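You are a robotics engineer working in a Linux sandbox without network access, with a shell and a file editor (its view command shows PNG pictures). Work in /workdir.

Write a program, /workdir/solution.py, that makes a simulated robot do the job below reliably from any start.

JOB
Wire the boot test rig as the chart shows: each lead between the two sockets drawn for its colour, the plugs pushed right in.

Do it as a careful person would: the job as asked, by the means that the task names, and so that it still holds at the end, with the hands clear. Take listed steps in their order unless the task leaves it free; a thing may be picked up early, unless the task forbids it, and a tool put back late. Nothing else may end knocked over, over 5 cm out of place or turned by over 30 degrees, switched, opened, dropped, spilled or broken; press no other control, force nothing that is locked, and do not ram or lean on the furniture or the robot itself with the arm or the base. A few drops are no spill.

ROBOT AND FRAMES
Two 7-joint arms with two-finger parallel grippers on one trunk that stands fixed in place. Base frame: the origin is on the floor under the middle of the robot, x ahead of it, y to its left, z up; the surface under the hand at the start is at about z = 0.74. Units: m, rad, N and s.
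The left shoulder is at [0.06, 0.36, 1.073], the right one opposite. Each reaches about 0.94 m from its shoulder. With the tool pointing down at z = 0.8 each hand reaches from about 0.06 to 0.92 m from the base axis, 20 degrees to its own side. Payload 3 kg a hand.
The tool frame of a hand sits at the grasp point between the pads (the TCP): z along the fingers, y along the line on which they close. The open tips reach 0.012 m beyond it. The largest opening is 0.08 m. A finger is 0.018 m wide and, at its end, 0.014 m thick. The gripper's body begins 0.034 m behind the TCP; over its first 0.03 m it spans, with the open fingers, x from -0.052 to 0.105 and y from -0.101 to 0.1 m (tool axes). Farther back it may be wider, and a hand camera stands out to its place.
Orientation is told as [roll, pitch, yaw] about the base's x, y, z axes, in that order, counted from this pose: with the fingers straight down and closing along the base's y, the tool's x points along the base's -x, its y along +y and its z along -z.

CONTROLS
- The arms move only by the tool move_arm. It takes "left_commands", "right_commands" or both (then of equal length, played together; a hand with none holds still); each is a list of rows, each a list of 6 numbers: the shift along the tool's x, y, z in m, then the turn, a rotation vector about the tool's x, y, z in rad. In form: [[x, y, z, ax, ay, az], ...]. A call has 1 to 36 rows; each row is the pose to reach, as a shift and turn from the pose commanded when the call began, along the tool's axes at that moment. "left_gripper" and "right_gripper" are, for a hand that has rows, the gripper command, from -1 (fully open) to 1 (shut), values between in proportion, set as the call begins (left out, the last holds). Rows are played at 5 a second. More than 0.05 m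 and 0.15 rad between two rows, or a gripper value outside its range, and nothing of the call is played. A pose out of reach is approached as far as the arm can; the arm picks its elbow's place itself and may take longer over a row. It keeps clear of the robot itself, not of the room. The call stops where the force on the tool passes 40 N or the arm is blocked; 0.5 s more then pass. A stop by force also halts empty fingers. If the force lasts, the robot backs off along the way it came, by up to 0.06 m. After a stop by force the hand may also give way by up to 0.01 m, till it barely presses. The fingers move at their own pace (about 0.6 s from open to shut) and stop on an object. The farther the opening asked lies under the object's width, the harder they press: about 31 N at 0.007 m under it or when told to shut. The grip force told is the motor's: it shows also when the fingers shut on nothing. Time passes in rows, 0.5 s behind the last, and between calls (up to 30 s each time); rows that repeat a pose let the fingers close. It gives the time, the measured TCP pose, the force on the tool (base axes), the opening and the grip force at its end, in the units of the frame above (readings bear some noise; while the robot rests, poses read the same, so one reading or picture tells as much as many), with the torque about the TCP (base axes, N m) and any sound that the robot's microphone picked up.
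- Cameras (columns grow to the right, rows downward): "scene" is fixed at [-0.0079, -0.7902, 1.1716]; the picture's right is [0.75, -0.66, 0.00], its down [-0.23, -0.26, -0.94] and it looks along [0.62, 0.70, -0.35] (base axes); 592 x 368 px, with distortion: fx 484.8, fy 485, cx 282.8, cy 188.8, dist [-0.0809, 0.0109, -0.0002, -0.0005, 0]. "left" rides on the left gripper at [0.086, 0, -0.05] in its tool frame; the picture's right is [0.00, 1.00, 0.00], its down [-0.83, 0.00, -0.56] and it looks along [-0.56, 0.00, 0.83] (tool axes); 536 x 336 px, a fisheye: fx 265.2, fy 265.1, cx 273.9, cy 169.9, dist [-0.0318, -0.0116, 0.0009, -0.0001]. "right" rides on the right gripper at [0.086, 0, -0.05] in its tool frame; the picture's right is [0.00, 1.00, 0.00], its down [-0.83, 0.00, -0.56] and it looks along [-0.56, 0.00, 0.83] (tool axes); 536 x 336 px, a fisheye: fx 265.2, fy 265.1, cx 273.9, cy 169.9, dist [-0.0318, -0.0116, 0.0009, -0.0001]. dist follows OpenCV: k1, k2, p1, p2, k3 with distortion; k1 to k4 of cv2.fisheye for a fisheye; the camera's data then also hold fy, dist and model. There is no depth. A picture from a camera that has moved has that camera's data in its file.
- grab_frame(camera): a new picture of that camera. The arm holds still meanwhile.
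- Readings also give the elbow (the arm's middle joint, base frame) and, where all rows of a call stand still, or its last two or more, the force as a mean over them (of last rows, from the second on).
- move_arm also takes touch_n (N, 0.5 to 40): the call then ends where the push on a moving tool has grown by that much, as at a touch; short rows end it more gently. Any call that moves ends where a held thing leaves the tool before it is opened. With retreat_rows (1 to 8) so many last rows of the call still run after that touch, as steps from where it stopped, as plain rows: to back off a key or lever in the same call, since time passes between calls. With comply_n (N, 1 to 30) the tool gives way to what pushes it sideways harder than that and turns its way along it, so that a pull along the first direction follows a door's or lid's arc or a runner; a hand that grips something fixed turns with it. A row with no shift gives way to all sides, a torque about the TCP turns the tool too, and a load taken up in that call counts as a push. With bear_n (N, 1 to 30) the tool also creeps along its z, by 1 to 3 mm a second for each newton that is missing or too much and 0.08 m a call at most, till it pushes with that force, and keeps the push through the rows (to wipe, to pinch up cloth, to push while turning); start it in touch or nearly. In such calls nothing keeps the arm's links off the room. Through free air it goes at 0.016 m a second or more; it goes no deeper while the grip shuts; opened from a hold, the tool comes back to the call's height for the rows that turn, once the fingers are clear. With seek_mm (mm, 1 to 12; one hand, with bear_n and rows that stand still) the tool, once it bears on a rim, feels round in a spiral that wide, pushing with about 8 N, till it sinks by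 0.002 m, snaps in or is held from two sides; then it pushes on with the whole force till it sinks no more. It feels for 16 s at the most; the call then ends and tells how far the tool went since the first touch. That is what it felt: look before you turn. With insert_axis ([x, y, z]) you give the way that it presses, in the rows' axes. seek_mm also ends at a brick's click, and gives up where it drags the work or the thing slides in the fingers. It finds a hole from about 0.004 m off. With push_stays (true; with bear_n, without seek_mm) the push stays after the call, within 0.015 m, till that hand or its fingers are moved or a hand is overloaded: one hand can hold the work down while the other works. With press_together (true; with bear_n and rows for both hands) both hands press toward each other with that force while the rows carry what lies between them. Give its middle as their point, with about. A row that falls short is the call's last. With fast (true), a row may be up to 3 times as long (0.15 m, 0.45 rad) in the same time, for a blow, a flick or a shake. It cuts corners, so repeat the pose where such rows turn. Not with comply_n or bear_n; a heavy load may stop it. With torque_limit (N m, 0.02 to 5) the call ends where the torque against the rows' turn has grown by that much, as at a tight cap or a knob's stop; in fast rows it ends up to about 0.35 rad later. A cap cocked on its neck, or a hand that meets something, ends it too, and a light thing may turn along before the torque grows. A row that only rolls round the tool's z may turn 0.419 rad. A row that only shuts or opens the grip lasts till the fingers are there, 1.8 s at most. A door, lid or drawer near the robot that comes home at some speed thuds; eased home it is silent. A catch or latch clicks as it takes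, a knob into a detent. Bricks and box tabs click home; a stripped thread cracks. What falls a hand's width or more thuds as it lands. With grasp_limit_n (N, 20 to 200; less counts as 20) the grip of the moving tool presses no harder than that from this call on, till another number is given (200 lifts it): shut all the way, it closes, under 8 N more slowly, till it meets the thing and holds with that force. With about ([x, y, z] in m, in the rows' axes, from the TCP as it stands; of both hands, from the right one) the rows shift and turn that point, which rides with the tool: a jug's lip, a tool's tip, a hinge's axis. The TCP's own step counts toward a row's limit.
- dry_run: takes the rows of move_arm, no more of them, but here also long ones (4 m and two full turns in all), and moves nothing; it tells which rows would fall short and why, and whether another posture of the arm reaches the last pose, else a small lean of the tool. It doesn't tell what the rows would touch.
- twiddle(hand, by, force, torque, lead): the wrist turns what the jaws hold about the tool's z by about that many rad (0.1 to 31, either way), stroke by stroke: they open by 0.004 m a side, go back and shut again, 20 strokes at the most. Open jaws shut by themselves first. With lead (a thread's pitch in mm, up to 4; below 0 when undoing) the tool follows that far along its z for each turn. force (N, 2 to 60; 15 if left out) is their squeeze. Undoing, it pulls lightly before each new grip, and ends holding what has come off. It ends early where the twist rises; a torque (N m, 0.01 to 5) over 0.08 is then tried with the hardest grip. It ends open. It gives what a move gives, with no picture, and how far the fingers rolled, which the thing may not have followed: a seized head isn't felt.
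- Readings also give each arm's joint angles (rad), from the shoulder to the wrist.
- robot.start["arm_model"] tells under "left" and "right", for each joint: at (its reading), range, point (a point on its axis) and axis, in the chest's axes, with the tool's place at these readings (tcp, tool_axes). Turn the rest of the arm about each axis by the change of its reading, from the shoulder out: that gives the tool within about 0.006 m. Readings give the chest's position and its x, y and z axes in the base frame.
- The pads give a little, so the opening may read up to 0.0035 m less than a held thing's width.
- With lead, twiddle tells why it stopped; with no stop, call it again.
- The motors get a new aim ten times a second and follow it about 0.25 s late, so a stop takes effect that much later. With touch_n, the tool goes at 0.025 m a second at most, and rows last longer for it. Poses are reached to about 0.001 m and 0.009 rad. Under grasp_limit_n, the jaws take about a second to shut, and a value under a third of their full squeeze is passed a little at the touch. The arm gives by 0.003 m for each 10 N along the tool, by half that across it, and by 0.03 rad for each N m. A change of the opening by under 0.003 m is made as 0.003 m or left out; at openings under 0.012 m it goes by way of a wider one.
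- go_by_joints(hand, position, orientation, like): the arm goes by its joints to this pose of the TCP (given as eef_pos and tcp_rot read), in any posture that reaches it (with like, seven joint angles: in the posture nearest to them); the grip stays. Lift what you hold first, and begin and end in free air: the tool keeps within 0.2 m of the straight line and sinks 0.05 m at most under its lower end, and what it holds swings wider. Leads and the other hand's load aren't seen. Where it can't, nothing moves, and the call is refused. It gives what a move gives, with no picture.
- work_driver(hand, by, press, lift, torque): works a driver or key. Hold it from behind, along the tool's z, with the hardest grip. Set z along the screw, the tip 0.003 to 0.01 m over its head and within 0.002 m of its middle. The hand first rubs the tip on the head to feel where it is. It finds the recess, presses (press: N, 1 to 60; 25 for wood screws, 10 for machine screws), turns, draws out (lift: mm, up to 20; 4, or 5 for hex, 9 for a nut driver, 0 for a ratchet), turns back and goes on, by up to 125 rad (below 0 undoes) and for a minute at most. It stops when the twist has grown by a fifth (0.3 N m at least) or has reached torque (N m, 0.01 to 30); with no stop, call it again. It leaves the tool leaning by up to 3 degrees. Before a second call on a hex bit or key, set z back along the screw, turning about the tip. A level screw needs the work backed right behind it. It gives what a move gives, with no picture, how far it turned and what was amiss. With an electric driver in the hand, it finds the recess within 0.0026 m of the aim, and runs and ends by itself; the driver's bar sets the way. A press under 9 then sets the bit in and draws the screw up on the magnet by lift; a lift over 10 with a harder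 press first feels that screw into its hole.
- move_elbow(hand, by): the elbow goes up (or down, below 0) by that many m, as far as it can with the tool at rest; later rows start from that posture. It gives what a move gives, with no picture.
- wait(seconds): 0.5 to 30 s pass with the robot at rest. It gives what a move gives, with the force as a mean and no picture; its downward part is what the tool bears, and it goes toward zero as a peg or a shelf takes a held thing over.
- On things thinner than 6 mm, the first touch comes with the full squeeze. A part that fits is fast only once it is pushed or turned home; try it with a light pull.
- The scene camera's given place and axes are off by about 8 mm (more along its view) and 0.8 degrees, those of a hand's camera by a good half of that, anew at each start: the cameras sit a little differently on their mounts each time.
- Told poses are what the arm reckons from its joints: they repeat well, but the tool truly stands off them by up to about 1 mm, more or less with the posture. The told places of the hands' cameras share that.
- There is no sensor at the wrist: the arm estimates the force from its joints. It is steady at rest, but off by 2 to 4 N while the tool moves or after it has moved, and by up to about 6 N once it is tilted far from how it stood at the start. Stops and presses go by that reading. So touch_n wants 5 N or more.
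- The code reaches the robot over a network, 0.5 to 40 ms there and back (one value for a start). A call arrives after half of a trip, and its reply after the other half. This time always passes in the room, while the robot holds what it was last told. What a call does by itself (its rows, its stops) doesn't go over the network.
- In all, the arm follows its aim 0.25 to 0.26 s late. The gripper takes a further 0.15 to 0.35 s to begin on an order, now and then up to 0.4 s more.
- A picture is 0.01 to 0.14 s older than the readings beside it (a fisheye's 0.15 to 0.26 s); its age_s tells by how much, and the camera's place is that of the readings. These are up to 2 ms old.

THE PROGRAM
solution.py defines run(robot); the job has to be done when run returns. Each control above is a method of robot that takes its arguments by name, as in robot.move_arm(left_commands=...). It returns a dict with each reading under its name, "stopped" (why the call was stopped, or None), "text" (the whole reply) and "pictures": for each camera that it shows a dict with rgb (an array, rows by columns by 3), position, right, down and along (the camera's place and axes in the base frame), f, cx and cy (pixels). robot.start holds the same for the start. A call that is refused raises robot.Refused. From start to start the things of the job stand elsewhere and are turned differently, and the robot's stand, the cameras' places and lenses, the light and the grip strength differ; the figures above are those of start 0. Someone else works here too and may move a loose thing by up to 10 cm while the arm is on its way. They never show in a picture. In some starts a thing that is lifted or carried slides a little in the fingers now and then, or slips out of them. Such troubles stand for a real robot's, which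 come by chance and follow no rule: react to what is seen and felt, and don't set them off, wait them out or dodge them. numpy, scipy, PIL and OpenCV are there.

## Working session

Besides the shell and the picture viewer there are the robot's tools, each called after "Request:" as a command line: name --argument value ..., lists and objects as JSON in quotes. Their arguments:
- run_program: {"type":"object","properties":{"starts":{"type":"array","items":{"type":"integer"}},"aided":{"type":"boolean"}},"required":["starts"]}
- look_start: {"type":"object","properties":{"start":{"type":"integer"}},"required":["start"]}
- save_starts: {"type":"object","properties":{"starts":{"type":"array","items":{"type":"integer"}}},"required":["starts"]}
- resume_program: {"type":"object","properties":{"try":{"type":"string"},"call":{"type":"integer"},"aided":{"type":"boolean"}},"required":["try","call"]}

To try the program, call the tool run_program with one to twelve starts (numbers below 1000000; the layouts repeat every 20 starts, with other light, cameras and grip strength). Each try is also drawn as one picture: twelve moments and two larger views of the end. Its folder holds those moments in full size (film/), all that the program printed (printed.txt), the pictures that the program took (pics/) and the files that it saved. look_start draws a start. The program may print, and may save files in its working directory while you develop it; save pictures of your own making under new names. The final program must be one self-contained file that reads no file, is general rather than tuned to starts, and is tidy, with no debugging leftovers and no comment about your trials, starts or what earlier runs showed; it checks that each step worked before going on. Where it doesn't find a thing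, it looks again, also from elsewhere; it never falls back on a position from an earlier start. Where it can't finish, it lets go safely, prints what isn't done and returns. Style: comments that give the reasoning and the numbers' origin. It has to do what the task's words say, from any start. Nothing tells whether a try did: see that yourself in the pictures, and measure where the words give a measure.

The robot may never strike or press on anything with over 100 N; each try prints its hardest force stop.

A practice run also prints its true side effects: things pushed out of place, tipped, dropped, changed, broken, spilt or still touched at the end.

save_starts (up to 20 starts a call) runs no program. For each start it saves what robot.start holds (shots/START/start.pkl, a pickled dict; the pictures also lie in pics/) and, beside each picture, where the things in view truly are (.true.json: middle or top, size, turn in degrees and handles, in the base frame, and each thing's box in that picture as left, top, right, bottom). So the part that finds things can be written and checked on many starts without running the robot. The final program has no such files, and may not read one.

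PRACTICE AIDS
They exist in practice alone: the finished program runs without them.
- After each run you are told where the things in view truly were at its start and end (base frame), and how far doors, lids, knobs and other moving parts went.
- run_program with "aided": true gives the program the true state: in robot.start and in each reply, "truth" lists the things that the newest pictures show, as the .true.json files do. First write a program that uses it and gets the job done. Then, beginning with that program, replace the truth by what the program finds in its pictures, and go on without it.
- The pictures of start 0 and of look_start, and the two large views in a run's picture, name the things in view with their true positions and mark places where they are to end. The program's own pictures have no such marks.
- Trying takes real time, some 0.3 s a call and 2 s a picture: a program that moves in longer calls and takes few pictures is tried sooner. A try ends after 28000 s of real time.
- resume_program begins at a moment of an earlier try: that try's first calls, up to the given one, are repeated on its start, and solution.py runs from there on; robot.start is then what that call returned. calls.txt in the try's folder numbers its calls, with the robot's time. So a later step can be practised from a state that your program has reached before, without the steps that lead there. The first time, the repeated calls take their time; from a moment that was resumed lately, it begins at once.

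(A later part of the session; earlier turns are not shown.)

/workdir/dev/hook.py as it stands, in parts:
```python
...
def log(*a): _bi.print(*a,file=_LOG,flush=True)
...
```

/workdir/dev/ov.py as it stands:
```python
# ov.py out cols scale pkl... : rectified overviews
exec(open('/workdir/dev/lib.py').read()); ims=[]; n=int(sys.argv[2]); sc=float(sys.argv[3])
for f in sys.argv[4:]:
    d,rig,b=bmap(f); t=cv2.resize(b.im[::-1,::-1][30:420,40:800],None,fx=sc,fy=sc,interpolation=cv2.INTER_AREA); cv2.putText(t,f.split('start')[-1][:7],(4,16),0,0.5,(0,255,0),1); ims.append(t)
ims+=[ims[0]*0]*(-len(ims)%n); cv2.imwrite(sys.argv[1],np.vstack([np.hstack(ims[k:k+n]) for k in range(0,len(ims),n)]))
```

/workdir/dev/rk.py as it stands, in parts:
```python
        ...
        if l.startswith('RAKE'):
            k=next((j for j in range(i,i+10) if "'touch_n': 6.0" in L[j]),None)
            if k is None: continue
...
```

Request:
run_program --starts '[40,41,42,43,45,46,47,49,50,53,57,59]'

```text
start 40: the program ran to its end; ended at 846 s after 367 calls; force stops 0; side effects: none; picture: runs/035_start40/film.png
truly, at the start (base frame, m): black lead middle [0.451, 0.084, 0.743]; black test plug middle [0.484, -0.084, 0.746], turned 19.0 degrees; black test plug middle [0.529, -0.069, 0.746], turned 19.0 degrees; red lead middle [0.531, -0.358, 0.743]; red test plug middle [0.479, -0.244, 0.746], turned 22.0 degrees; red test plug middle [0.524, -0.226, 0.746], turned 22.0 degrees; yellow lead middle [0.366, 0.099, 0.743]; yellow test plug middle [0.402, -0.025, 0.746], turned 27.0 degrees; yellow test plug middle [0.445, -0.003, 0.746], turned 27.0 degrees; white lead middle [0.412, -0.366, 0.742]; white data plug middle [0.34, -0.214, 0.744], turned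 17.0 degrees; white data plug middle [0.386, -0.2, 0.744], turned 17.0 degrees; boot dock middle [0.662, -0.316, 0.774], turned -102.0 degrees; ammeter middle [0.685, -0.156, 0.782], turned -96.0 degrees; wiring chart middle [0.871, -0.17, 0.917], turned -95.0 degrees; bench supply middle [0.696, 0.015, 0.787], turned -91.0 degrees
truly, at the end (base frame, m): black lead middle [0.459, -0.105, 0.753]; black test plug middle [0.575, -0.298, 0.774], turned 79.0 degrees; black test plug middle [0.606, 0.035, 0.774], turned 89.0 degrees; red lead middle [0.479, -0.087, 0.756]; red test plug middle [0.604, -0.041, 0.774], turned -91.0 degrees; red test plug middle [0.599, -0.106, 0.774], turned -96.0 degrees; yellow lead middle [0.465, -0.189, 0.758]; yellow test plug middle [0.582, -0.257, 0.774], turned 79.0 degrees; yellow test plug middle [0.595, -0.148, 0.774], turned 84.0 degrees; white lead middle [0.457, -0.122, 0.753]; white data plug middle [0.602, 0.072, 0.773], turned -87.0 degrees; white data plug middle [0.562, -0.341, 0.774], turned -104.0 degrees
All eight plugs are home.

start 41: the program ran to its end; ended at 822 s after 364 calls; force stops 0; side effects: none; picture: runs/035_start41/film.png
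truly, at the start (base frame, m): black lead middle [0.624, 0.205, 0.743]; black test plug middle [0.582, 0.038, 0.746], turned -6.0 degrees; black test plug middle [0.63, 0.033, 0.746], turned -6.0 degrees; red lead middle [0.567, -0.271, 0.743]; red test plug middle [0.533, -0.145, 0.746], turned 4.0 degrees; red test plug middle [0.581, -0.142, 0.746], turned 4.0 degrees; yellow lead middle [0.523, 0.207, 0.743]; yellow test plug middle [0.471, 0.088, 0.746], turned -13.0 degrees; yellow test plug middle [0.518, 0.078, 0.746], turned -13.0 degrees; white lead middle [0.487, -0.246, 0.742]; white data plug middle [0.441, -0.096, 0.744], turned 27.0 degrees; white data plug middle [0.484, -0.074, 0.744], turned 27.0 degrees; bench supply middle [0.754, 0.133, 0.787], turned -91.0 degrees; boot dock middle [0.754, -0.209, 0.774], turned -98.0 degrees; ammeter middle [0.776, -0.04, 0.782], turned -89.0 degrees; wiring chart middle [0.96, -0.066, 0.917], turned -88.0 degrees
truly, at the end (base frame, m): black lead middle [0.588, -0.036, 0.774]; black test plug middle [0.666, -0.194, 0.774], turned 82.0 degrees; black test plug middle [0.665, 0.153, 0.774], turned 90.0 degrees; red lead middle [0.57, 0.011, 0.768]; red test plug middle [0.663, 0.078, 0.774], turned -91.0 degrees; red test plug middle [0.684, 0.001, 0.774], turned -89.0 degrees; yellow lead middle [0.557, -0.092, 0.761]; yellow test plug middle [0.673, -0.153, 0.774], turned 81.0 degrees; yellow test plug middle [0.685, -0.041, 0.774], turned 91.0 degrees; white lead middle [0.537, -0.013, 0.756]; white data plug middle [0.661, 0.191, 0.774], turned -89.0 degrees; white data plug middle [0.656, -0.238, 0.774], turned -100.0 degrees
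All eight plugs are home.

start 42: the program ran to its end; ended at 803 s after 365 calls; force stops 0; side effects: none; picture: runs/035_start42/film.png
truly, at the start (base frame, m): black lead middle [0.493, 0.18, 0.743]; black test plug middle [0.502, 0.008, 0.746], turned 11.0 degrees; black test plug middle [0.549, 0.017, 0.746], turned 11.0 degrees; red lead middle [0.555, -0.269, 0.743]; red test plug middle [0.517, -0.145, 0.746], turned 6.0 degrees; red test plug middle [0.565, -0.14, 0.746], turned 6.0 degrees; yellow lead middle [0.397, -0.008, 0.743]; yellow test plug middle [0.4, -0.138, 0.746], turned 12.0 degrees; yellow test plug middle [0.447, -0.128, 0.746], turned 12.0 degrees; white lead middle [0.441, -0.401, 0.742]; white data plug middle [0.402, -0.238, 0.744], turned 5.0 degrees; white data plug middle [0.45, -0.233, 0.744], turned 5.0 degrees; bench supply middle [0.709, 0.043, 0.787], turned -85.0 degrees; ammeter middle [0.72, -0.14, 0.782], turned -97.0 degrees; boot dock middle [0.693, -0.298, 0.774], turned -96.0 degrees
truly, at the end (base frame, m): black lead middle [0.501, -0.126, 0.752]; black test plug middle [0.621, 0.055, 0.774], turned 95.0 degrees; black test plug middle [0.612, -0.285, 0.774], turned 83.0 degrees; red lead middle [0.505, -0.056, 0.756]; red test plug middle [0.626, -0.02, 0.774], turned -86.0 degrees; red test plug middle [0.635, -0.086, 0.774], turned -97.0 degrees; yellow lead middle [0.509, -0.143, 0.761]; yellow test plug middle [0.618, -0.244, 0.774], turned 83.0 degrees; yellow test plug middle [0.629, -0.128, 0.774], turned 83.0 degrees; white lead middle [0.494, -0.122, 0.759]; white data plug middle [0.614, 0.092, 0.774], turned -82.0 degrees; white data plug middle [0.604, -0.329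, 0.774], turned -97.0 degrees
All eight plugs are home.

start 43: the program ran to its end; ended at 779 s after 357 calls; force stops 0; side effects: none; picture: runs/035_start43/film.png
truly, at the start (base frame, m): black lead middle [0.561, 0.219, 0.745]; black test plug middle [0.615, 0.059, 0.746], turned 27.0 degrees; black test plug middle [0.658, 0.081, 0.746], turned 27.0 degrees; red lead middle [0.572, -0.193, 0.743]; red test plug middle [0.579, -0.064, 0.746], turned -14.0 degrees; red test plug middle [0.625, -0.075, 0.746], turned -14.0 degrees; yellow lead middle [0.573, 0.269, 0.743]; yellow test plug middle [0.524, 0.149, 0.746], turned -11.0 degrees; yellow test plug middle [0.571, 0.139, 0.746], turned -11.0 degrees; white lead middle [0.457, -0.206, 0.74]; white data plug middle [0.479, -0.04, 0.744], turned -16.0 degrees; white data plug middle [0.525, -0.053, 0.744], turned -16.0 degrees; boot dock middle [0.803, -0.182, 0.774], turned -95.0 degrees; bench supply middle [0.808, 0.157, 0.787], turned -88.0 degrees; ammeter middle [0.813, -0.015, 0.782], turned -87.0 degrees
truly, at the end (base frame, m): black lead middle [0.597, 0.0, 0.754]; black test plug middle [0.716, 0.173, 0.774], turned 92.0 degrees; black test plug middle [0.713, -0.172, 0.774], turned 85.0 degrees; red lead middle [0.596, 0.052, 0.755]; red test plug middle [0.719, 0.097, 0.774], turned -88.0 degrees; red test plug middle [0.723, 0.023, 0.774], turned -87.0 degrees; yellow lead middle [0.596, -0.076, 0.758]; yellow test plug middle [0.717, -0.13, 0.774], turned 85.0 degrees; yellow test plug middle [0.725, -0.019, 0.774], turned 92.0 degrees; white lead middle [0.614, -0.003, 0.76]; white data plug middle [0.705, -0.216, 0.774], turned -96.0 degrees; white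 data plug middle [0.71, 0.209, 0.774], turned -84.0 degrees
All eight plugs are home.

start 45: the program ran to its end; ended at 1307 s after 570 calls; force stops 0; side effects: none; picture: runs/035_start45/film.png
truly, at the start (base frame, m): black lead middle [0.566, 0.24, 0.743]; black test plug middle [0.567, 0.068, 0.746], turned 8.0 degrees; black test plug middle [0.614, 0.075, 0.746], turned 8.0 degrees; red lead middle [0.611, -0.236, 0.743]; red test plug middle [0.588, -0.108, 0.746], turned -1.0 degrees; red test plug middle [0.636, -0.108, 0.746], turned -1.0 degrees; yellow lead middle [0.501, 0.225, 0.743]; yellow test plug middle [0.474, 0.098, 0.746], turned -1.0 degrees; yellow test plug middle [0.522, 0.097, 0.746], turned -1.0 degrees; white lead middle [0.553, -0.31, 0.742]; white data plug middle [0.49, -0.155, 0.744], turned 14.0 degrees; white data plug middle [0.537, -0.143, 0.744], turned 14.0 degrees; bench supply middle [0.74, 0.183, 0.787], turned -79.0 degrees; boot dock middle [0.79, -0.152, 0.774], turned -84.0 degrees; ammeter middle [0.771, 0.004, 0.782], turned -86.0 degrees
truly, at the end (base frame, m): black lead middle [0.579, -0.059, 0.761]; black test plug middle [0.7, -0.159, 0.774], turned 95.0 degrees; black test plug middle [0.648, 0.185, 0.774], turned 101.0 degrees; red lead middle [0.554, 0.039, 0.755]; red test plug middle [0.661, 0.111, 0.774], turned -80.0 degrees; red test plug middle [0.678, 0.041, 0.774], turned -87.0 degrees; yellow lead middle [0.581, -0.074, 0.76]; yellow test plug middle [0.68, -0.001, 0.774], turned 93.0 degrees; yellow test plug middle [0.696, -0.117, 0.774], turned 95.0 degrees; white lead middle [0.547, -0.013, 0.755]; white data plug middle [0.637, 0.222, 0.774], turned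 -78.0 degrees; white data plug middle [0.699, -0.202, 0.773], turned -89.0 degrees
All eight plugs are home.

start 46: the program ran to its end; ended at 992 s after 447 calls; force stops 0; side effects: none; picture: runs/035_start46/film.png
truly, at the start (base frame, m): black lead middle [0.441, 0.231, 0.743]; black test plug middle [0.508, 0.084, 0.746], turned 28.0 degrees; black test plug middle [0.556, 0.092, 0.746], turned 33.0 degrees; red lead middle [0.5, -0.217, 0.743]; red test plug middle [0.489, -0.087, 0.746], turned -6.0 degrees; red test plug middle [0.537, -0.092, 0.746], turned -6.0 degrees; yellow lead middle [0.394, 0.208, 0.744]; yellow test plug middle [0.361, 0.086, 0.746], turned 0.0 degrees; yellow test plug middle [0.408, 0.076, 0.746], turned -1.0 degrees; white lead middle [0.405, -0.36, 0.742]; white data plug middle [0.372, -0.195, 0.744], turned 3.0 degrees; white data plug middle [0.42, -0.193, 0.744], turned 3.0 degrees; bench supply middle [0.694, 0.103, 0.787], turned -87.0 degrees; boot dock middle [0.661, -0.236, 0.774], turned -98.0 degrees; ammeter middle [0.704, -0.067, 0.782], turned -87.0 degrees; wiring chart middle [0.918, -0.006, 0.917], turned -87.0 degrees
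truly, at the end (base frame, m): black lead middle [0.456, -0.039, 0.753]; black test plug middle [0.593, -0.228, 0.774], turned 83.0 degrees; black test plug middle [0.602, 0.117, 0.774], turned 93.0 degrees; red lead middle [0.491, -0.032, 0.757]; red test plug middle [0.606, 0.041, 0.774], turned -87.0 degrees; red test plug middle [0.611, -0.031, 0.774], turned -86.0 degrees; yellow lead middle [0.483, -0.125, 0.756]; yellow test plug middle [0.598, -0.186, 0.774], turned 83.0 degrees; yellow test plug middle [0.613, -0.072, 0.774], turned 93.0 degrees; white lead middle [0.468, -0.056, 0.756]; white data plug middle [0.597, 0.155, 0.775], turned -86.0 degrees; white data plug middle [0.584, -0.272, 0.774], turned -98.0 degrees; scrap tray middle [0.602, 0.864, 0.752], turned -87.0 degrees
All eight plugs are home.

start 47: the program ran to its end; ended at 955 s after 458 calls; force stops 0; side effects: none; picture: runs/035_start47/film.png
truly, at the start (base frame, m): black lead middle [0.594, 0.153, 0.743]; black test plug middle [0.586, -0.019, 0.746], turned 7.0 degrees; black test plug middle [0.635, -0.014, 0.746], turned 6.0 degrees; red lead middle [0.616, -0.259, 0.743]; red test plug middle [0.592, -0.135, 0.746], turned 7.0 degrees; red test plug middle [0.64, -0.129, 0.746], turned 7.0 degrees; yellow lead middle [0.559, 0.147, 0.745]; yellow test plug middle [0.474, 0.047, 0.746], turned -30.0 degrees; yellow test plug middle [0.514, 0.027, 0.746], turned -30.0 degrees; white lead middle [0.49, -0.316, 0.742]; white data plug middle [0.475, -0.149, 0.744], turned -3.0 degrees; white data plug middle [0.523, -0.151, 0.744], turned -3.0 degrees; boot dock middle [0.741, -0.288, 0.774], turned -99.0 degrees; bench supply middle [0.783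, 0.043, 0.787], turned -95.0 degrees; ammeter middle [0.796, -0.124, 0.782], turned -93.0 degrees
truly, at the end (base frame, m): black lead middle [0.604, -0.126, 0.768]; black test plug middle [0.69, -0.279, 0.774], turned -99.0 degrees; black test plug middle [0.704, 0.064, 0.774], turned 86.0 degrees; red lead middle [0.578, -0.045, 0.756]; red test plug middle [0.698, -0.012, 0.774], turned -94.0 degrees; red test plug middle [0.708, -0.078, 0.774], turned -93.0 degrees; yellow lead middle [0.603, -0.19, 0.756]; yellow test plug middle [0.706, -0.12, 0.774], turned 87.0 degrees; yellow test plug middle [0.697, -0.238, 0.774], turned 80.0 degrees; white lead middle [0.568, -0.1, 0.756]; white data plug middle [0.702, 0.102, 0.774], turned -92.0 degrees; white data plug middle [0.68, -0.322, 0.775], turned -101.0 degrees
All eight plugs are home.

start 49: the program ran to its end; ended at 1079 s after 458 calls; force stops 0; side effects: none; picture: runs/035_start49/film.png
truly, at the start (base frame, m): black lead middle [0.571, 0.272, 0.743]; black test plug middle [0.545, 0.102, 0.746], turned -1.0 degrees; black test plug middle [0.593, 0.102, 0.746], turned 0.0 degrees; red lead middle [0.503, -0.144, 0.747]; red test plug middle [0.538, -0.028, 0.747], turned -31.0 degrees; red test plug middle [0.584, -0.034, 0.746], turned -30.0 degrees; yellow lead middle [0.498, 0.098, 0.743]; yellow test plug middle [0.438, -0.017, 0.746], turned -17.0 degrees; yellow test plug middle [0.484, -0.031, 0.746], turned -17.0 degrees; white lead middle [0.536, -0.271, 0.742]; white data plug middle [0.448, -0.123, 0.744], turned 26.0 degrees; white data plug middle [0.485, -0.117, 0.744], turned 19.0 degrees; bench supply middle [0.75, 0.139, 0.787], turned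 -84.0 degrees; boot dock middle [0.771, -0.203, 0.774], turned -90.0 degrees; ammeter middle [0.762, -0.04, 0.782], turned -91.0 degrees
truly, at the end (base frame, m): black lead middle [0.561, -0.047, 0.76]; black test plug middle [0.682, -0.2, 0.774], turned 90.0 degrees; black test plug middle [0.658, 0.148, 0.774], turned 96.0 degrees; red lead middle [0.551, 0.003, 0.763]; red test plug middle [0.666, 0.072, 0.774], turned -84.0 degrees; red test plug middle [0.673, 0.003, 0.774], turned -91.0 degrees; yellow lead middle [0.582, -0.075, 0.767]; yellow test plug middle [0.672, -0.039, 0.774], turned -91.0 degrees; yellow test plug middle [0.681, -0.158, 0.774], turned 89.0 degrees; white lead middle [0.554, -0.033, 0.755]; white data plug middle [0.65, 0.185, 0.774], turned -83.0 degrees; white data plug middle [0.678, -0.245, 0.774], turned -91.0 degrees
All eight plugs are home.

start 50: the program ran to its end; ended at 1372 s after 608 calls; force stops 0; side effects: none; picture: runs/035_start50/film.png
truly, at the start (base frame, m): black lead middle [0.486, 0.202, 0.744]; black test plug middle [0.441, 0.037, 0.746], turned -1.0 degrees; black test plug middle [0.489, 0.031, 0.746], turned -5.0 degrees; red lead middle [0.548, -0.302, 0.743]; red test plug middle [0.506, -0.193, 0.746], turned 30.0 degrees; red test plug middle [0.547, -0.169, 0.746], turned 30.0 degrees; yellow lead middle [0.446, 0.061, 0.744]; yellow test plug middle [0.371, -0.045, 0.746], turned -21.0 degrees; yellow test plug middle [0.414, -0.065, 0.746], turned -23.0 degrees; white lead middle [0.322, -0.305, 0.742]; white data plug middle [0.328, -0.137, 0.744], turned -10.0 degrees; white data plug middle [0.375, -0.146, 0.744], turned -10.0 degrees; bench supply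 middle [0.648, 0.051, 0.787], turned -81.0 degrees; boot dock middle [0.661, -0.3, 0.774], turned -99.0 degrees; ammeter middle [0.679, -0.131, 0.782], turned -94.0 degrees
truly, at the end (base frame, m): black lead middle [0.432, -0.111, 0.755]; black test plug middle [0.572, -0.276, 0.774], turned 81.0 degrees; black test plug middle [0.58, 0.076, 0.774], turned 93.0 degrees; red lead middle [0.466, -0.02, 0.782]; red test plug middle [0.584, 0.0, 0.774], turned -87.0 degrees; red test plug middle [0.591, -0.084, 0.774], turned -94.0 degrees; yellow lead middle [0.471, -0.138, 0.768]; yellow test plug middle [0.579, -0.235, 0.774], turned 80.0 degrees; yellow test plug middle [0.589, -0.125, 0.774], turned 86.0 degrees; white lead middle [0.528, -0.067, 0.786]; white data plug middle [0.572, 0.113, 0.775], turned -86.0 degrees; white data plug middle [0.561, -0.319, 0.774], turned -104.0 degrees
All eight plugs are home.

start 53: the program ran to its end; ended at 1037 s after 505 calls; force stops 0; side effects: none; picture: runs/035_start53/film.png
truly, at the start (base frame, m): black lead middle [0.658, 0.106, 0.743]; black test plug middle [0.543, -0.022, 0.746], turned -34.0 degrees; black test plug middle [0.583, -0.049, 0.746], turned -34.0 degrees; red lead middle [0.545, -0.293, 0.743]; red test plug middle [0.516, -0.166, 0.746], turned 2.0 degrees; red test plug middle [0.564, -0.164, 0.746], turned 2.0 degrees; yellow lead middle [0.526, 0.038, 0.743]; yellow test plug middle [0.449, -0.067, 0.746], turned -26.0 degrees; yellow test plug middle [0.492, -0.087, 0.746], turned -26.0 degrees; white lead middle [0.435, -0.431, 0.742]; white data plug middle [0.44, -0.263, 0.744], turned -10.0 degrees; white data plug middle [0.487, -0.271, 0.744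], turned -10.0 degrees; boot dock middle [0.679, -0.321, 0.774], turned -100.0 degrees; bench supply middle [0.778, 0.005, 0.787], turned -95.0 degrees; ammeter middle [0.74, -0.166, 0.782], turned -96.0 degrees
truly, at the end (base frame, m): black lead middle [0.543, -0.116, 0.752]; black test plug middle [0.69, 0.032, 0.774], turned 85.0 degrees; black test plug middle [0.629, -0.304, 0.774], turned 78.0 degrees; red lead middle [0.556, -0.086, 0.756]; red test plug middle [0.682, -0.044, 0.774], turned -95.0 degrees; red test plug middle [0.676, -0.115, 0.774], turned -98.0 degrees; yellow lead middle [0.55, -0.148, 0.761]; yellow test plug middle [0.636, -0.263, 0.774], turned 79.0 degrees; yellow test plug middle [0.669, -0.156, 0.774], turned 82.0 degrees; white lead middle [0.56, -0.128, 0.759]; white data plug middle [0.614, -0.346, 0.773], turned -105.0 degrees; white data plug middle [0.69, 0.069, 0.774], turned -92.0 degrees
All eight plugs are home.

start 57: the program ran to its end; ended at 1087 s after 474 calls; force stops 0; side effects: none; picture: runs/035_start57/film.png
truly, at the start (base frame, m): black lead middle [0.424, 0.101, 0.745]; black test plug middle [0.458, -0.065, 0.746], turned 20.0 degrees; black test plug middle [0.503, -0.048, 0.746], turned 20.0 degrees; red lead middle [0.517, -0.258, 0.743]; red test plug middle [0.509, -0.132, 0.746], turned 0.0 degrees; red test plug middle [0.557, -0.131, 0.746], turned 0.0 degrees; yellow lead middle [0.433, 0.156, 0.743]; yellow test plug middle [0.382, 0.037, 0.746], turned -12.0 degrees; yellow test plug middle [0.429, 0.027, 0.746], turned -12.0 degrees; white lead middle [0.316, -0.306, 0.739]; white data plug middle [0.342, -0.14, 0.744], turned -17.0 degrees; white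 data plug middle [0.388, -0.154, 0.744], turned -17.0 degrees; bench supply middle [0.654, 0.088, 0.787], turned -87.0 degrees; boot dock middle [0.642, -0.255, 0.774], turned -94.0 degrees; ammeter middle [0.676, -0.091, 0.782], turned -89.0 degrees; wiring chart middle [0.875, -0.125, 0.917], turned -88.0 degrees
truly, at the end (base frame, m): black lead middle [0.446, -0.083, 0.759]; black test plug middle [0.56, -0.246, 0.774], turned 85.0 degrees; black test plug middle [0.565, 0.104, 0.774], turned -88.0 degrees; red lead middle [0.454, -0.011, 0.756]; red test plug middle [0.569, 0.028, 0.774], turned -88.0 degrees; red test plug middle [0.59, -0.05, 0.774], turned -89.0 degrees; yellow lead middle [0.458, -0.139, 0.76]; yellow test plug middle [0.564, -0.204, 0.774], turned 85.0 degrees; yellow test plug middle [0.591, -0.092, 0.774], turned 91.0 degrees; white lead middle [0.44, -0.064, 0.757]; white data plug middle [0.56, 0.141, 0.774], turned -86.0 degrees; white data plug middle [0.553, -0.29, 0.774], turned -96.0 degrees; scrap tray middle [0.606, 0.844, 0.752], turned -88.0 degrees
All eight plugs are home.

start 59: the program ran to its end; ended at 1006 s after 452 calls; force stops 0; side effects: none; picture: runs/035_start59/film.png
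truly, at the start (base frame, m): black lead middle [0.633, 0.193, 0.743]; black test plug middle [0.587, 0.044, 0.746], turned -32.0 degrees; black test plug middle [0.628, 0.019, 0.746], turned -32.0 degrees; red lead middle [0.627, -0.26, 0.743]; red test plug middle [0.577, -0.14, 0.746], turned 12.0 degrees; red test plug middle [0.624, -0.13, 0.746], turned 12.0 degrees; yellow lead middle [0.51, 0.09, 0.743]; yellow test plug middle [0.483, -0.037, 0.746], turned -1.0 degrees; yellow test plug middle [0.531, -0.038, 0.746], turned -1.0 degrees; white lead middle [0.451, -0.274, 0.742]; white data plug middle [0.46, -0.106, 0.744], turned -12.0 degrees; white data plug middle [0.507, -0.116, 0.744], turned -12.0 degrees; boot dock middle [0.801, -0.202, 0.774], turned -94.0 degrees; bench supply middle [0.803, 0.143, 0.787], turned -85.0 degrees; ammeter middle [0.811, -0.031, 0.782], turned -92.0 degrees
truly, at the end (base frame, m): black lead middle [0.585, -0.038, 0.759]; black test plug middle [0.712, 0.154, 0.774], turned 95.0 degrees; black test plug middle [0.712, -0.192, 0.774], turned 85.0 degrees; red lead middle [0.602, 0.017, 0.755]; red test plug middle [0.718, 0.078, 0.774], turned -85.0 degrees; red test plug middle [0.722, 0.015, 0.774], turned -92.0 degrees; yellow lead middle [0.594, -0.085, 0.757]; yellow test plug middle [0.715, -0.15, 0.774], turned 85.0 degrees; yellow test plug middle [0.72, -0.027, 0.774], turned 88.0 degrees; white lead middle [0.614, -0.014, 0.755]; white data plug middle [0.704, -0.236, 0.774], turned -96.0 degrees; white data plug middle [0.704, 0.191, 0.774], turned -83.0 degrees
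All eight plugs are home.
```

```bash
cd /workdir && cat > dev/sum.sh <<'EOF'
#!/bin/bash
# sum.sh NNN
cd /workdir
grep -h "PRINT Trying" runs/$1_*/log.txt | sed -E 's/in row [0-9]+//; s/(black|red|yellow|white|left hand|right hand)/X/g' | cut -c21-110 | sort | uniq -c | sort -rn
for d in runs/$1_*; do echo -n "$(basename $d) snaps $(grep -c 'HEARD.*snap' $d/log.txt) $(grep HEARD $d/log.txt | grep -v snap | sed 's/.*HEARD//' | cut -c1-20| tr '\n' ' '): "; grep -E "^(PLUG_IN|RAKE|TOW|PUSH_HOME|PRINT Trying|WAY_DOWN)" $d/log.txt | sed -E 's/^PRINT.*/*/; s/^WAY.*/~/; s/^PUSH.*/P/; s/^PLUG_IN <(.)[^>]*>.* 0\.0 .*/\U\1!/; s/^PLUG_IN <(.).*/\U\1/; s/^RAKE <(.).*/\1k/; s/^TOW <(.).*underpass.*/\1u/; s/^TOW <(.).*body.*/\1b/; s/^TOW <(.).*farthest.*/\1n/; s/^TOW <(.).*blind.*/\1h/; s/^TOW <(.).*room.*/\1a/; s/^TOW <(.).*/\1c/' | tr '\n' ' '; echo; done
EOF
chmod +x dev/sum.sh; dev/sum.sh 035; python dev/ov.py /tmp/o.png 3 0.65 $(for d in runs/035_*; do ls $d/*overview.pkl | tail -1; done)
```

```text
      3 the fingers missed the lead, or caught another one too
      3 the X plug did not go into its socket
      2 the X stopped: stopped  (X): the force on the tool changed by as much as was asked; the co
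      2 a finger came down on something thicker than a cable
      1 the X stopped: out of reach
035_start40 snaps 8 : B bn B rk rn R R W W Y yb Y 
035_start41 snaps 8 : bk B bn B rk rb R R W W Y Y 
035_start42 snaps 8 : B bk B rk R R W wu * wa ~ W Y Y 
035_start43 snaps 8 : B bk B R R W W Y yh Y 
035_start45 snaps 8 : bk B bn B rk rk rk rc R R W wu * W Y yn Y * yb Y * Y 
035_start46 snaps 8 : rk R R Y yu yb Y B bb B W * W W 
035_start47 snaps 8 : rk R R Y yb Y ~ * Y B B ~ * B W wn W 
035_start49 snaps 8  thud  : bb B B R rn R W wb * W yu Y yb yb yb yb Y 
035_start50 snaps 8 : rk R R yb Y ya ya ~ ya * bc B bh ~ bh * W wb W yc Y B 
035_start53 snaps 8 : bb B B rb rn R R W * W wn W Y Y 
035_start57 snaps 8 : B bn B rk rk rk R R wb W wb ~ wn W Y yu yb Y 
035_start59 snaps 8 : B bk B rb R rk rh ~ rb R W W Y yb Y 
```

View /workdir/runs/035_start50/film.png

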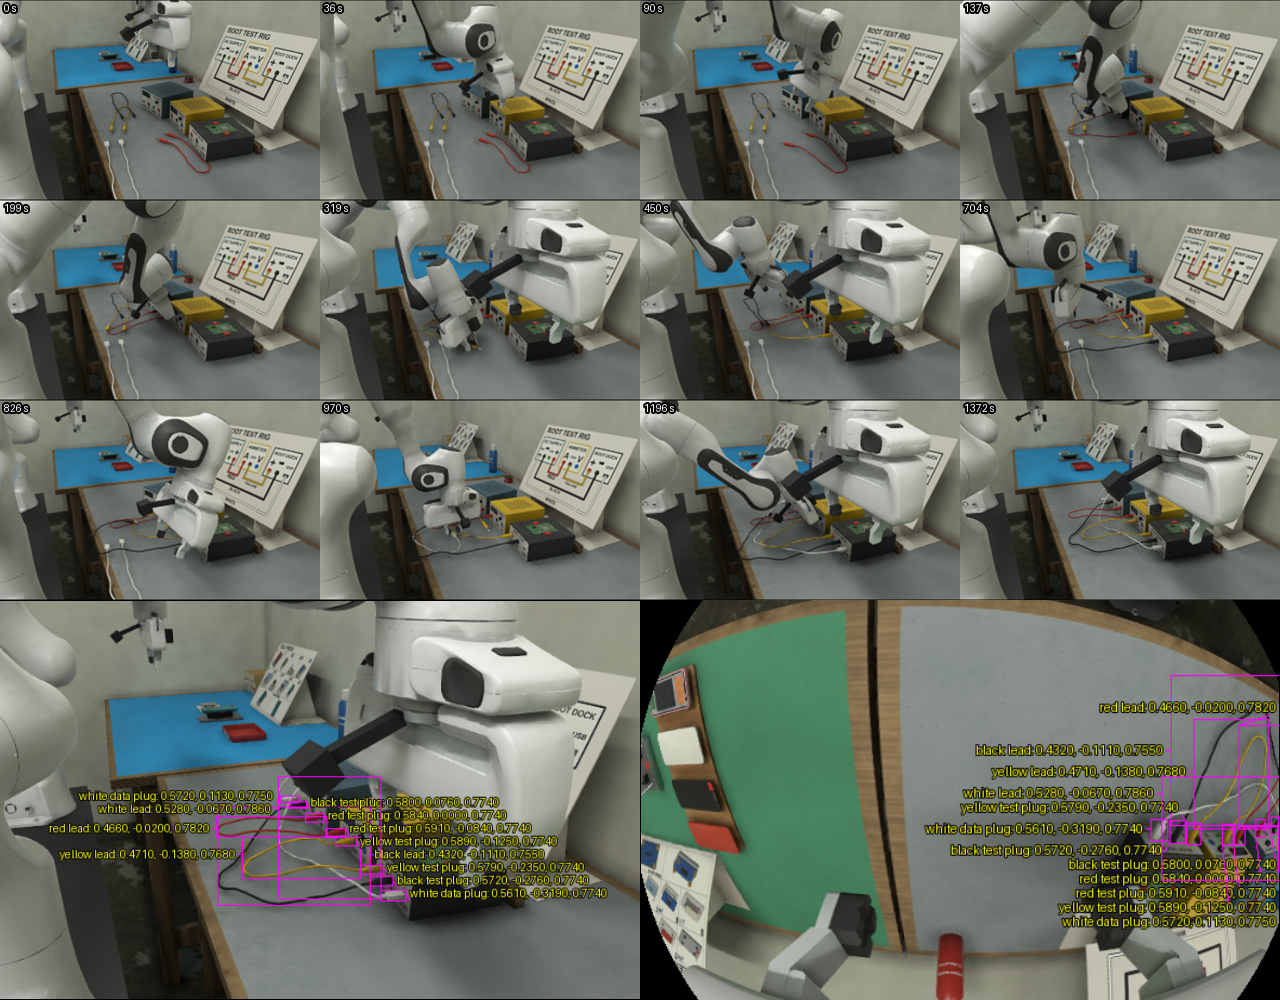

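```bash
cd /workdir && f() { grep -v "follow\|plug_gap\|PIC" $1 | grep -B$3 -A$4 "$2" | sed -E "s/T\[[^]]*\]//; s/ r\[[^]]*\]//; s/'(left|right)_gripper'/g/; s/'touch_n'/t/" | cut -c1-135; echo ------; }; f runs/035_start49/log.txt thud 9 1; grep -l "out of reach" runs/035*/log.txt; f runs/035_start47/log.txt "PRINT Trying" 12 0;  f runs/035_start45/log.txt "PRINT Trying.*reach" 12 0
```

```text
  #358 859.0 l n22 {t: 10.0} p[0.5449, -0.1986, 0.7664] F[-1.4, 0.8, -1.3]  w0.0211  
  #359 861.3 l n9 {t: 6.0} p[0.5465, -0.1992, 0.7563] F[0.1, 0.2, 0.4]  w0.0211  
  #360 863.0 l n4 {g: 1.0} p[0.5457, -0.1984, 0.7562] F[-0.2, 0.4, -1.0]  w0.0109  
LAY_DOWN [0.481, -0.198, 0.752, -0.0, 0.0]
  #361 870.7 l n36 {t: 8.0} p[0.4859, -0.1994, 0.8742] F[0.0, 1.2, -1.9]  w0.0109  
  #362 871.5 l n1 {t: 8.0} p[0.4813, -0.1989, 0.8743] F[-1.9, 2.9, -3.3]  w0.0109  
  #363 876.2 l n21 {t: 8.0} p[0.4809, -0.1982, 0.7706] F[-1.6, 1.1, -0.7]  w0.0109  
  #364 878.7 l n10 {t: 6.0} p[0.4807, -0.1986, 0.7564] F[-1.3, 0.2, 0.5]  w0.0109  
  #365 880.8 l n4 {g: -1.0} p[0.4803, -0.1984, 0.7558] F[-2.0, 0.9, -2.0]  w0.08  
  #366 886.1 l n24 {t: 8.0} p[0.4803, -0.1985, 0.8753] F[-1.0, 0.8, -1.7]  w0.08 HEARD thud 
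WITHDRAW
------
runs/035_start53/log.txt
  #170 372.8 r n17 {t: 6.0} p[0.5881, -0.1859, 0.755] F[2.5, -0.4, -0.5]  w0.0207  STOP 15 (right): touch
  #171 374.5 r n4 {g: 1.0} p[0.588, -0.186, 0.7552] F[1.7, -0.5, 0.1]  w0.0116  
  #172 376.4 r n7 {t: 10.0} p[0.5689, -0.1842, 0.7576] F[1.2, 0.4, 0.2]  w0.0112  STOP 7 (right): touch
LAY_DOWN [0.546, -0.323, 0.755, -0.164, 0.436]
WAY_DOWN 0.7547
  #173 377.7 r n4 {t: 8.0} p[0.5691, -0.1851, 0.7727] F[2.7, 1.5, 0.0]  w0.0112  
  #174 378.4 r n1 {t: 8.0} p[0.5686, -0.1844, 0.7726] F[1.6, 0.8, -0.1]  w0.0112  
  #175 380.9 r n10 {t: 6.0} p[0.5689, -0.1839, 0.7585] F[1.4, 0.9, 0.1]  w0.0112  
  #176 383.0 r n4 {g: -1.0} p[0.5689, -0.1838, 0.7586] F[1.5, 0.9, 0.3]  w0.0796  
  #177 388.3 r n24 {t: 8.0} p[0.5682, -0.1847, 0.8749] F[0.7, 0.5, -1.1]  w0.0796  
WITHDRAW
  #178 394.0 r n26 {t: 8.0, g: -1.0} p[0.5278, -0.1847, 0.9891] F[0.9, 0.7, -0.2]  w0.0796  
PRINT Trying again: the right hand stopped: stopped in row 7 (right hand): the force on the tool changed by as much as was asked; the c
--
  #294 617.7 r n33 {t: 8.0} p[0.5729, -0.2103, 0.8749] F[1.8, 3.4, -1.1]  w0.0109  STOP 25 (right): touch
LAY_DOWN [0.548, -0.14, 0.755, 0.096, 0.436]
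WAY_DOWN 0.7547
  #295 618.4 r n1 {t: 8.0} p[0.5734, -0.2107, 0.8755] F[1.2, 3.2, -0.9]  w0.0109  
  #296 623.1 r n21 {t: 8.0} p[0.5726, -0.2105, 0.7729] F[0.9, 1.5, 1.2]  w0.0109  
  #297 625.6 r n10 {t: 6.0} p[0.5725, -0.2103, 0.7605] F[0.4, -0.5, 3.3]  w0.0109  
  #298 628.6 r n4 {g: -1.0} p[0.5727, -0.2118, 0.7623] F[2.0, -1.7, 2.1]  w0.0792  
  #299 633.7 r n23 {t: 8.0} p[0.5724, -0.2107, 0.8706] F[1.2, 2.7, -0.6]  w0.0796  
WITHDRAW
  #300 636.9 r n26 {t: 8.0, g: -1.0} p[0.5569, -0.2089, 0.9232] F[1.4, 2.5, -2.9]  w0.0799  STOP 14 (right): touch
  #301 642.8 r n27 {t: 8.0} p[0.5654, -0.1319, 0.8722] F[0.3, 1.5, -0.4]  w0.0796  
  #302 648.5 r n26 {t: 8.0, g: -1.0} p[0.5249, -0.1319, 0.9904] F[1.2, 0.1, 0.8]  w0.0796  
PRINT Trying again: the right hand stopped: stopped in row 25 (right hand): the force on the tool changed by as much as was asked; the 
------
------
```

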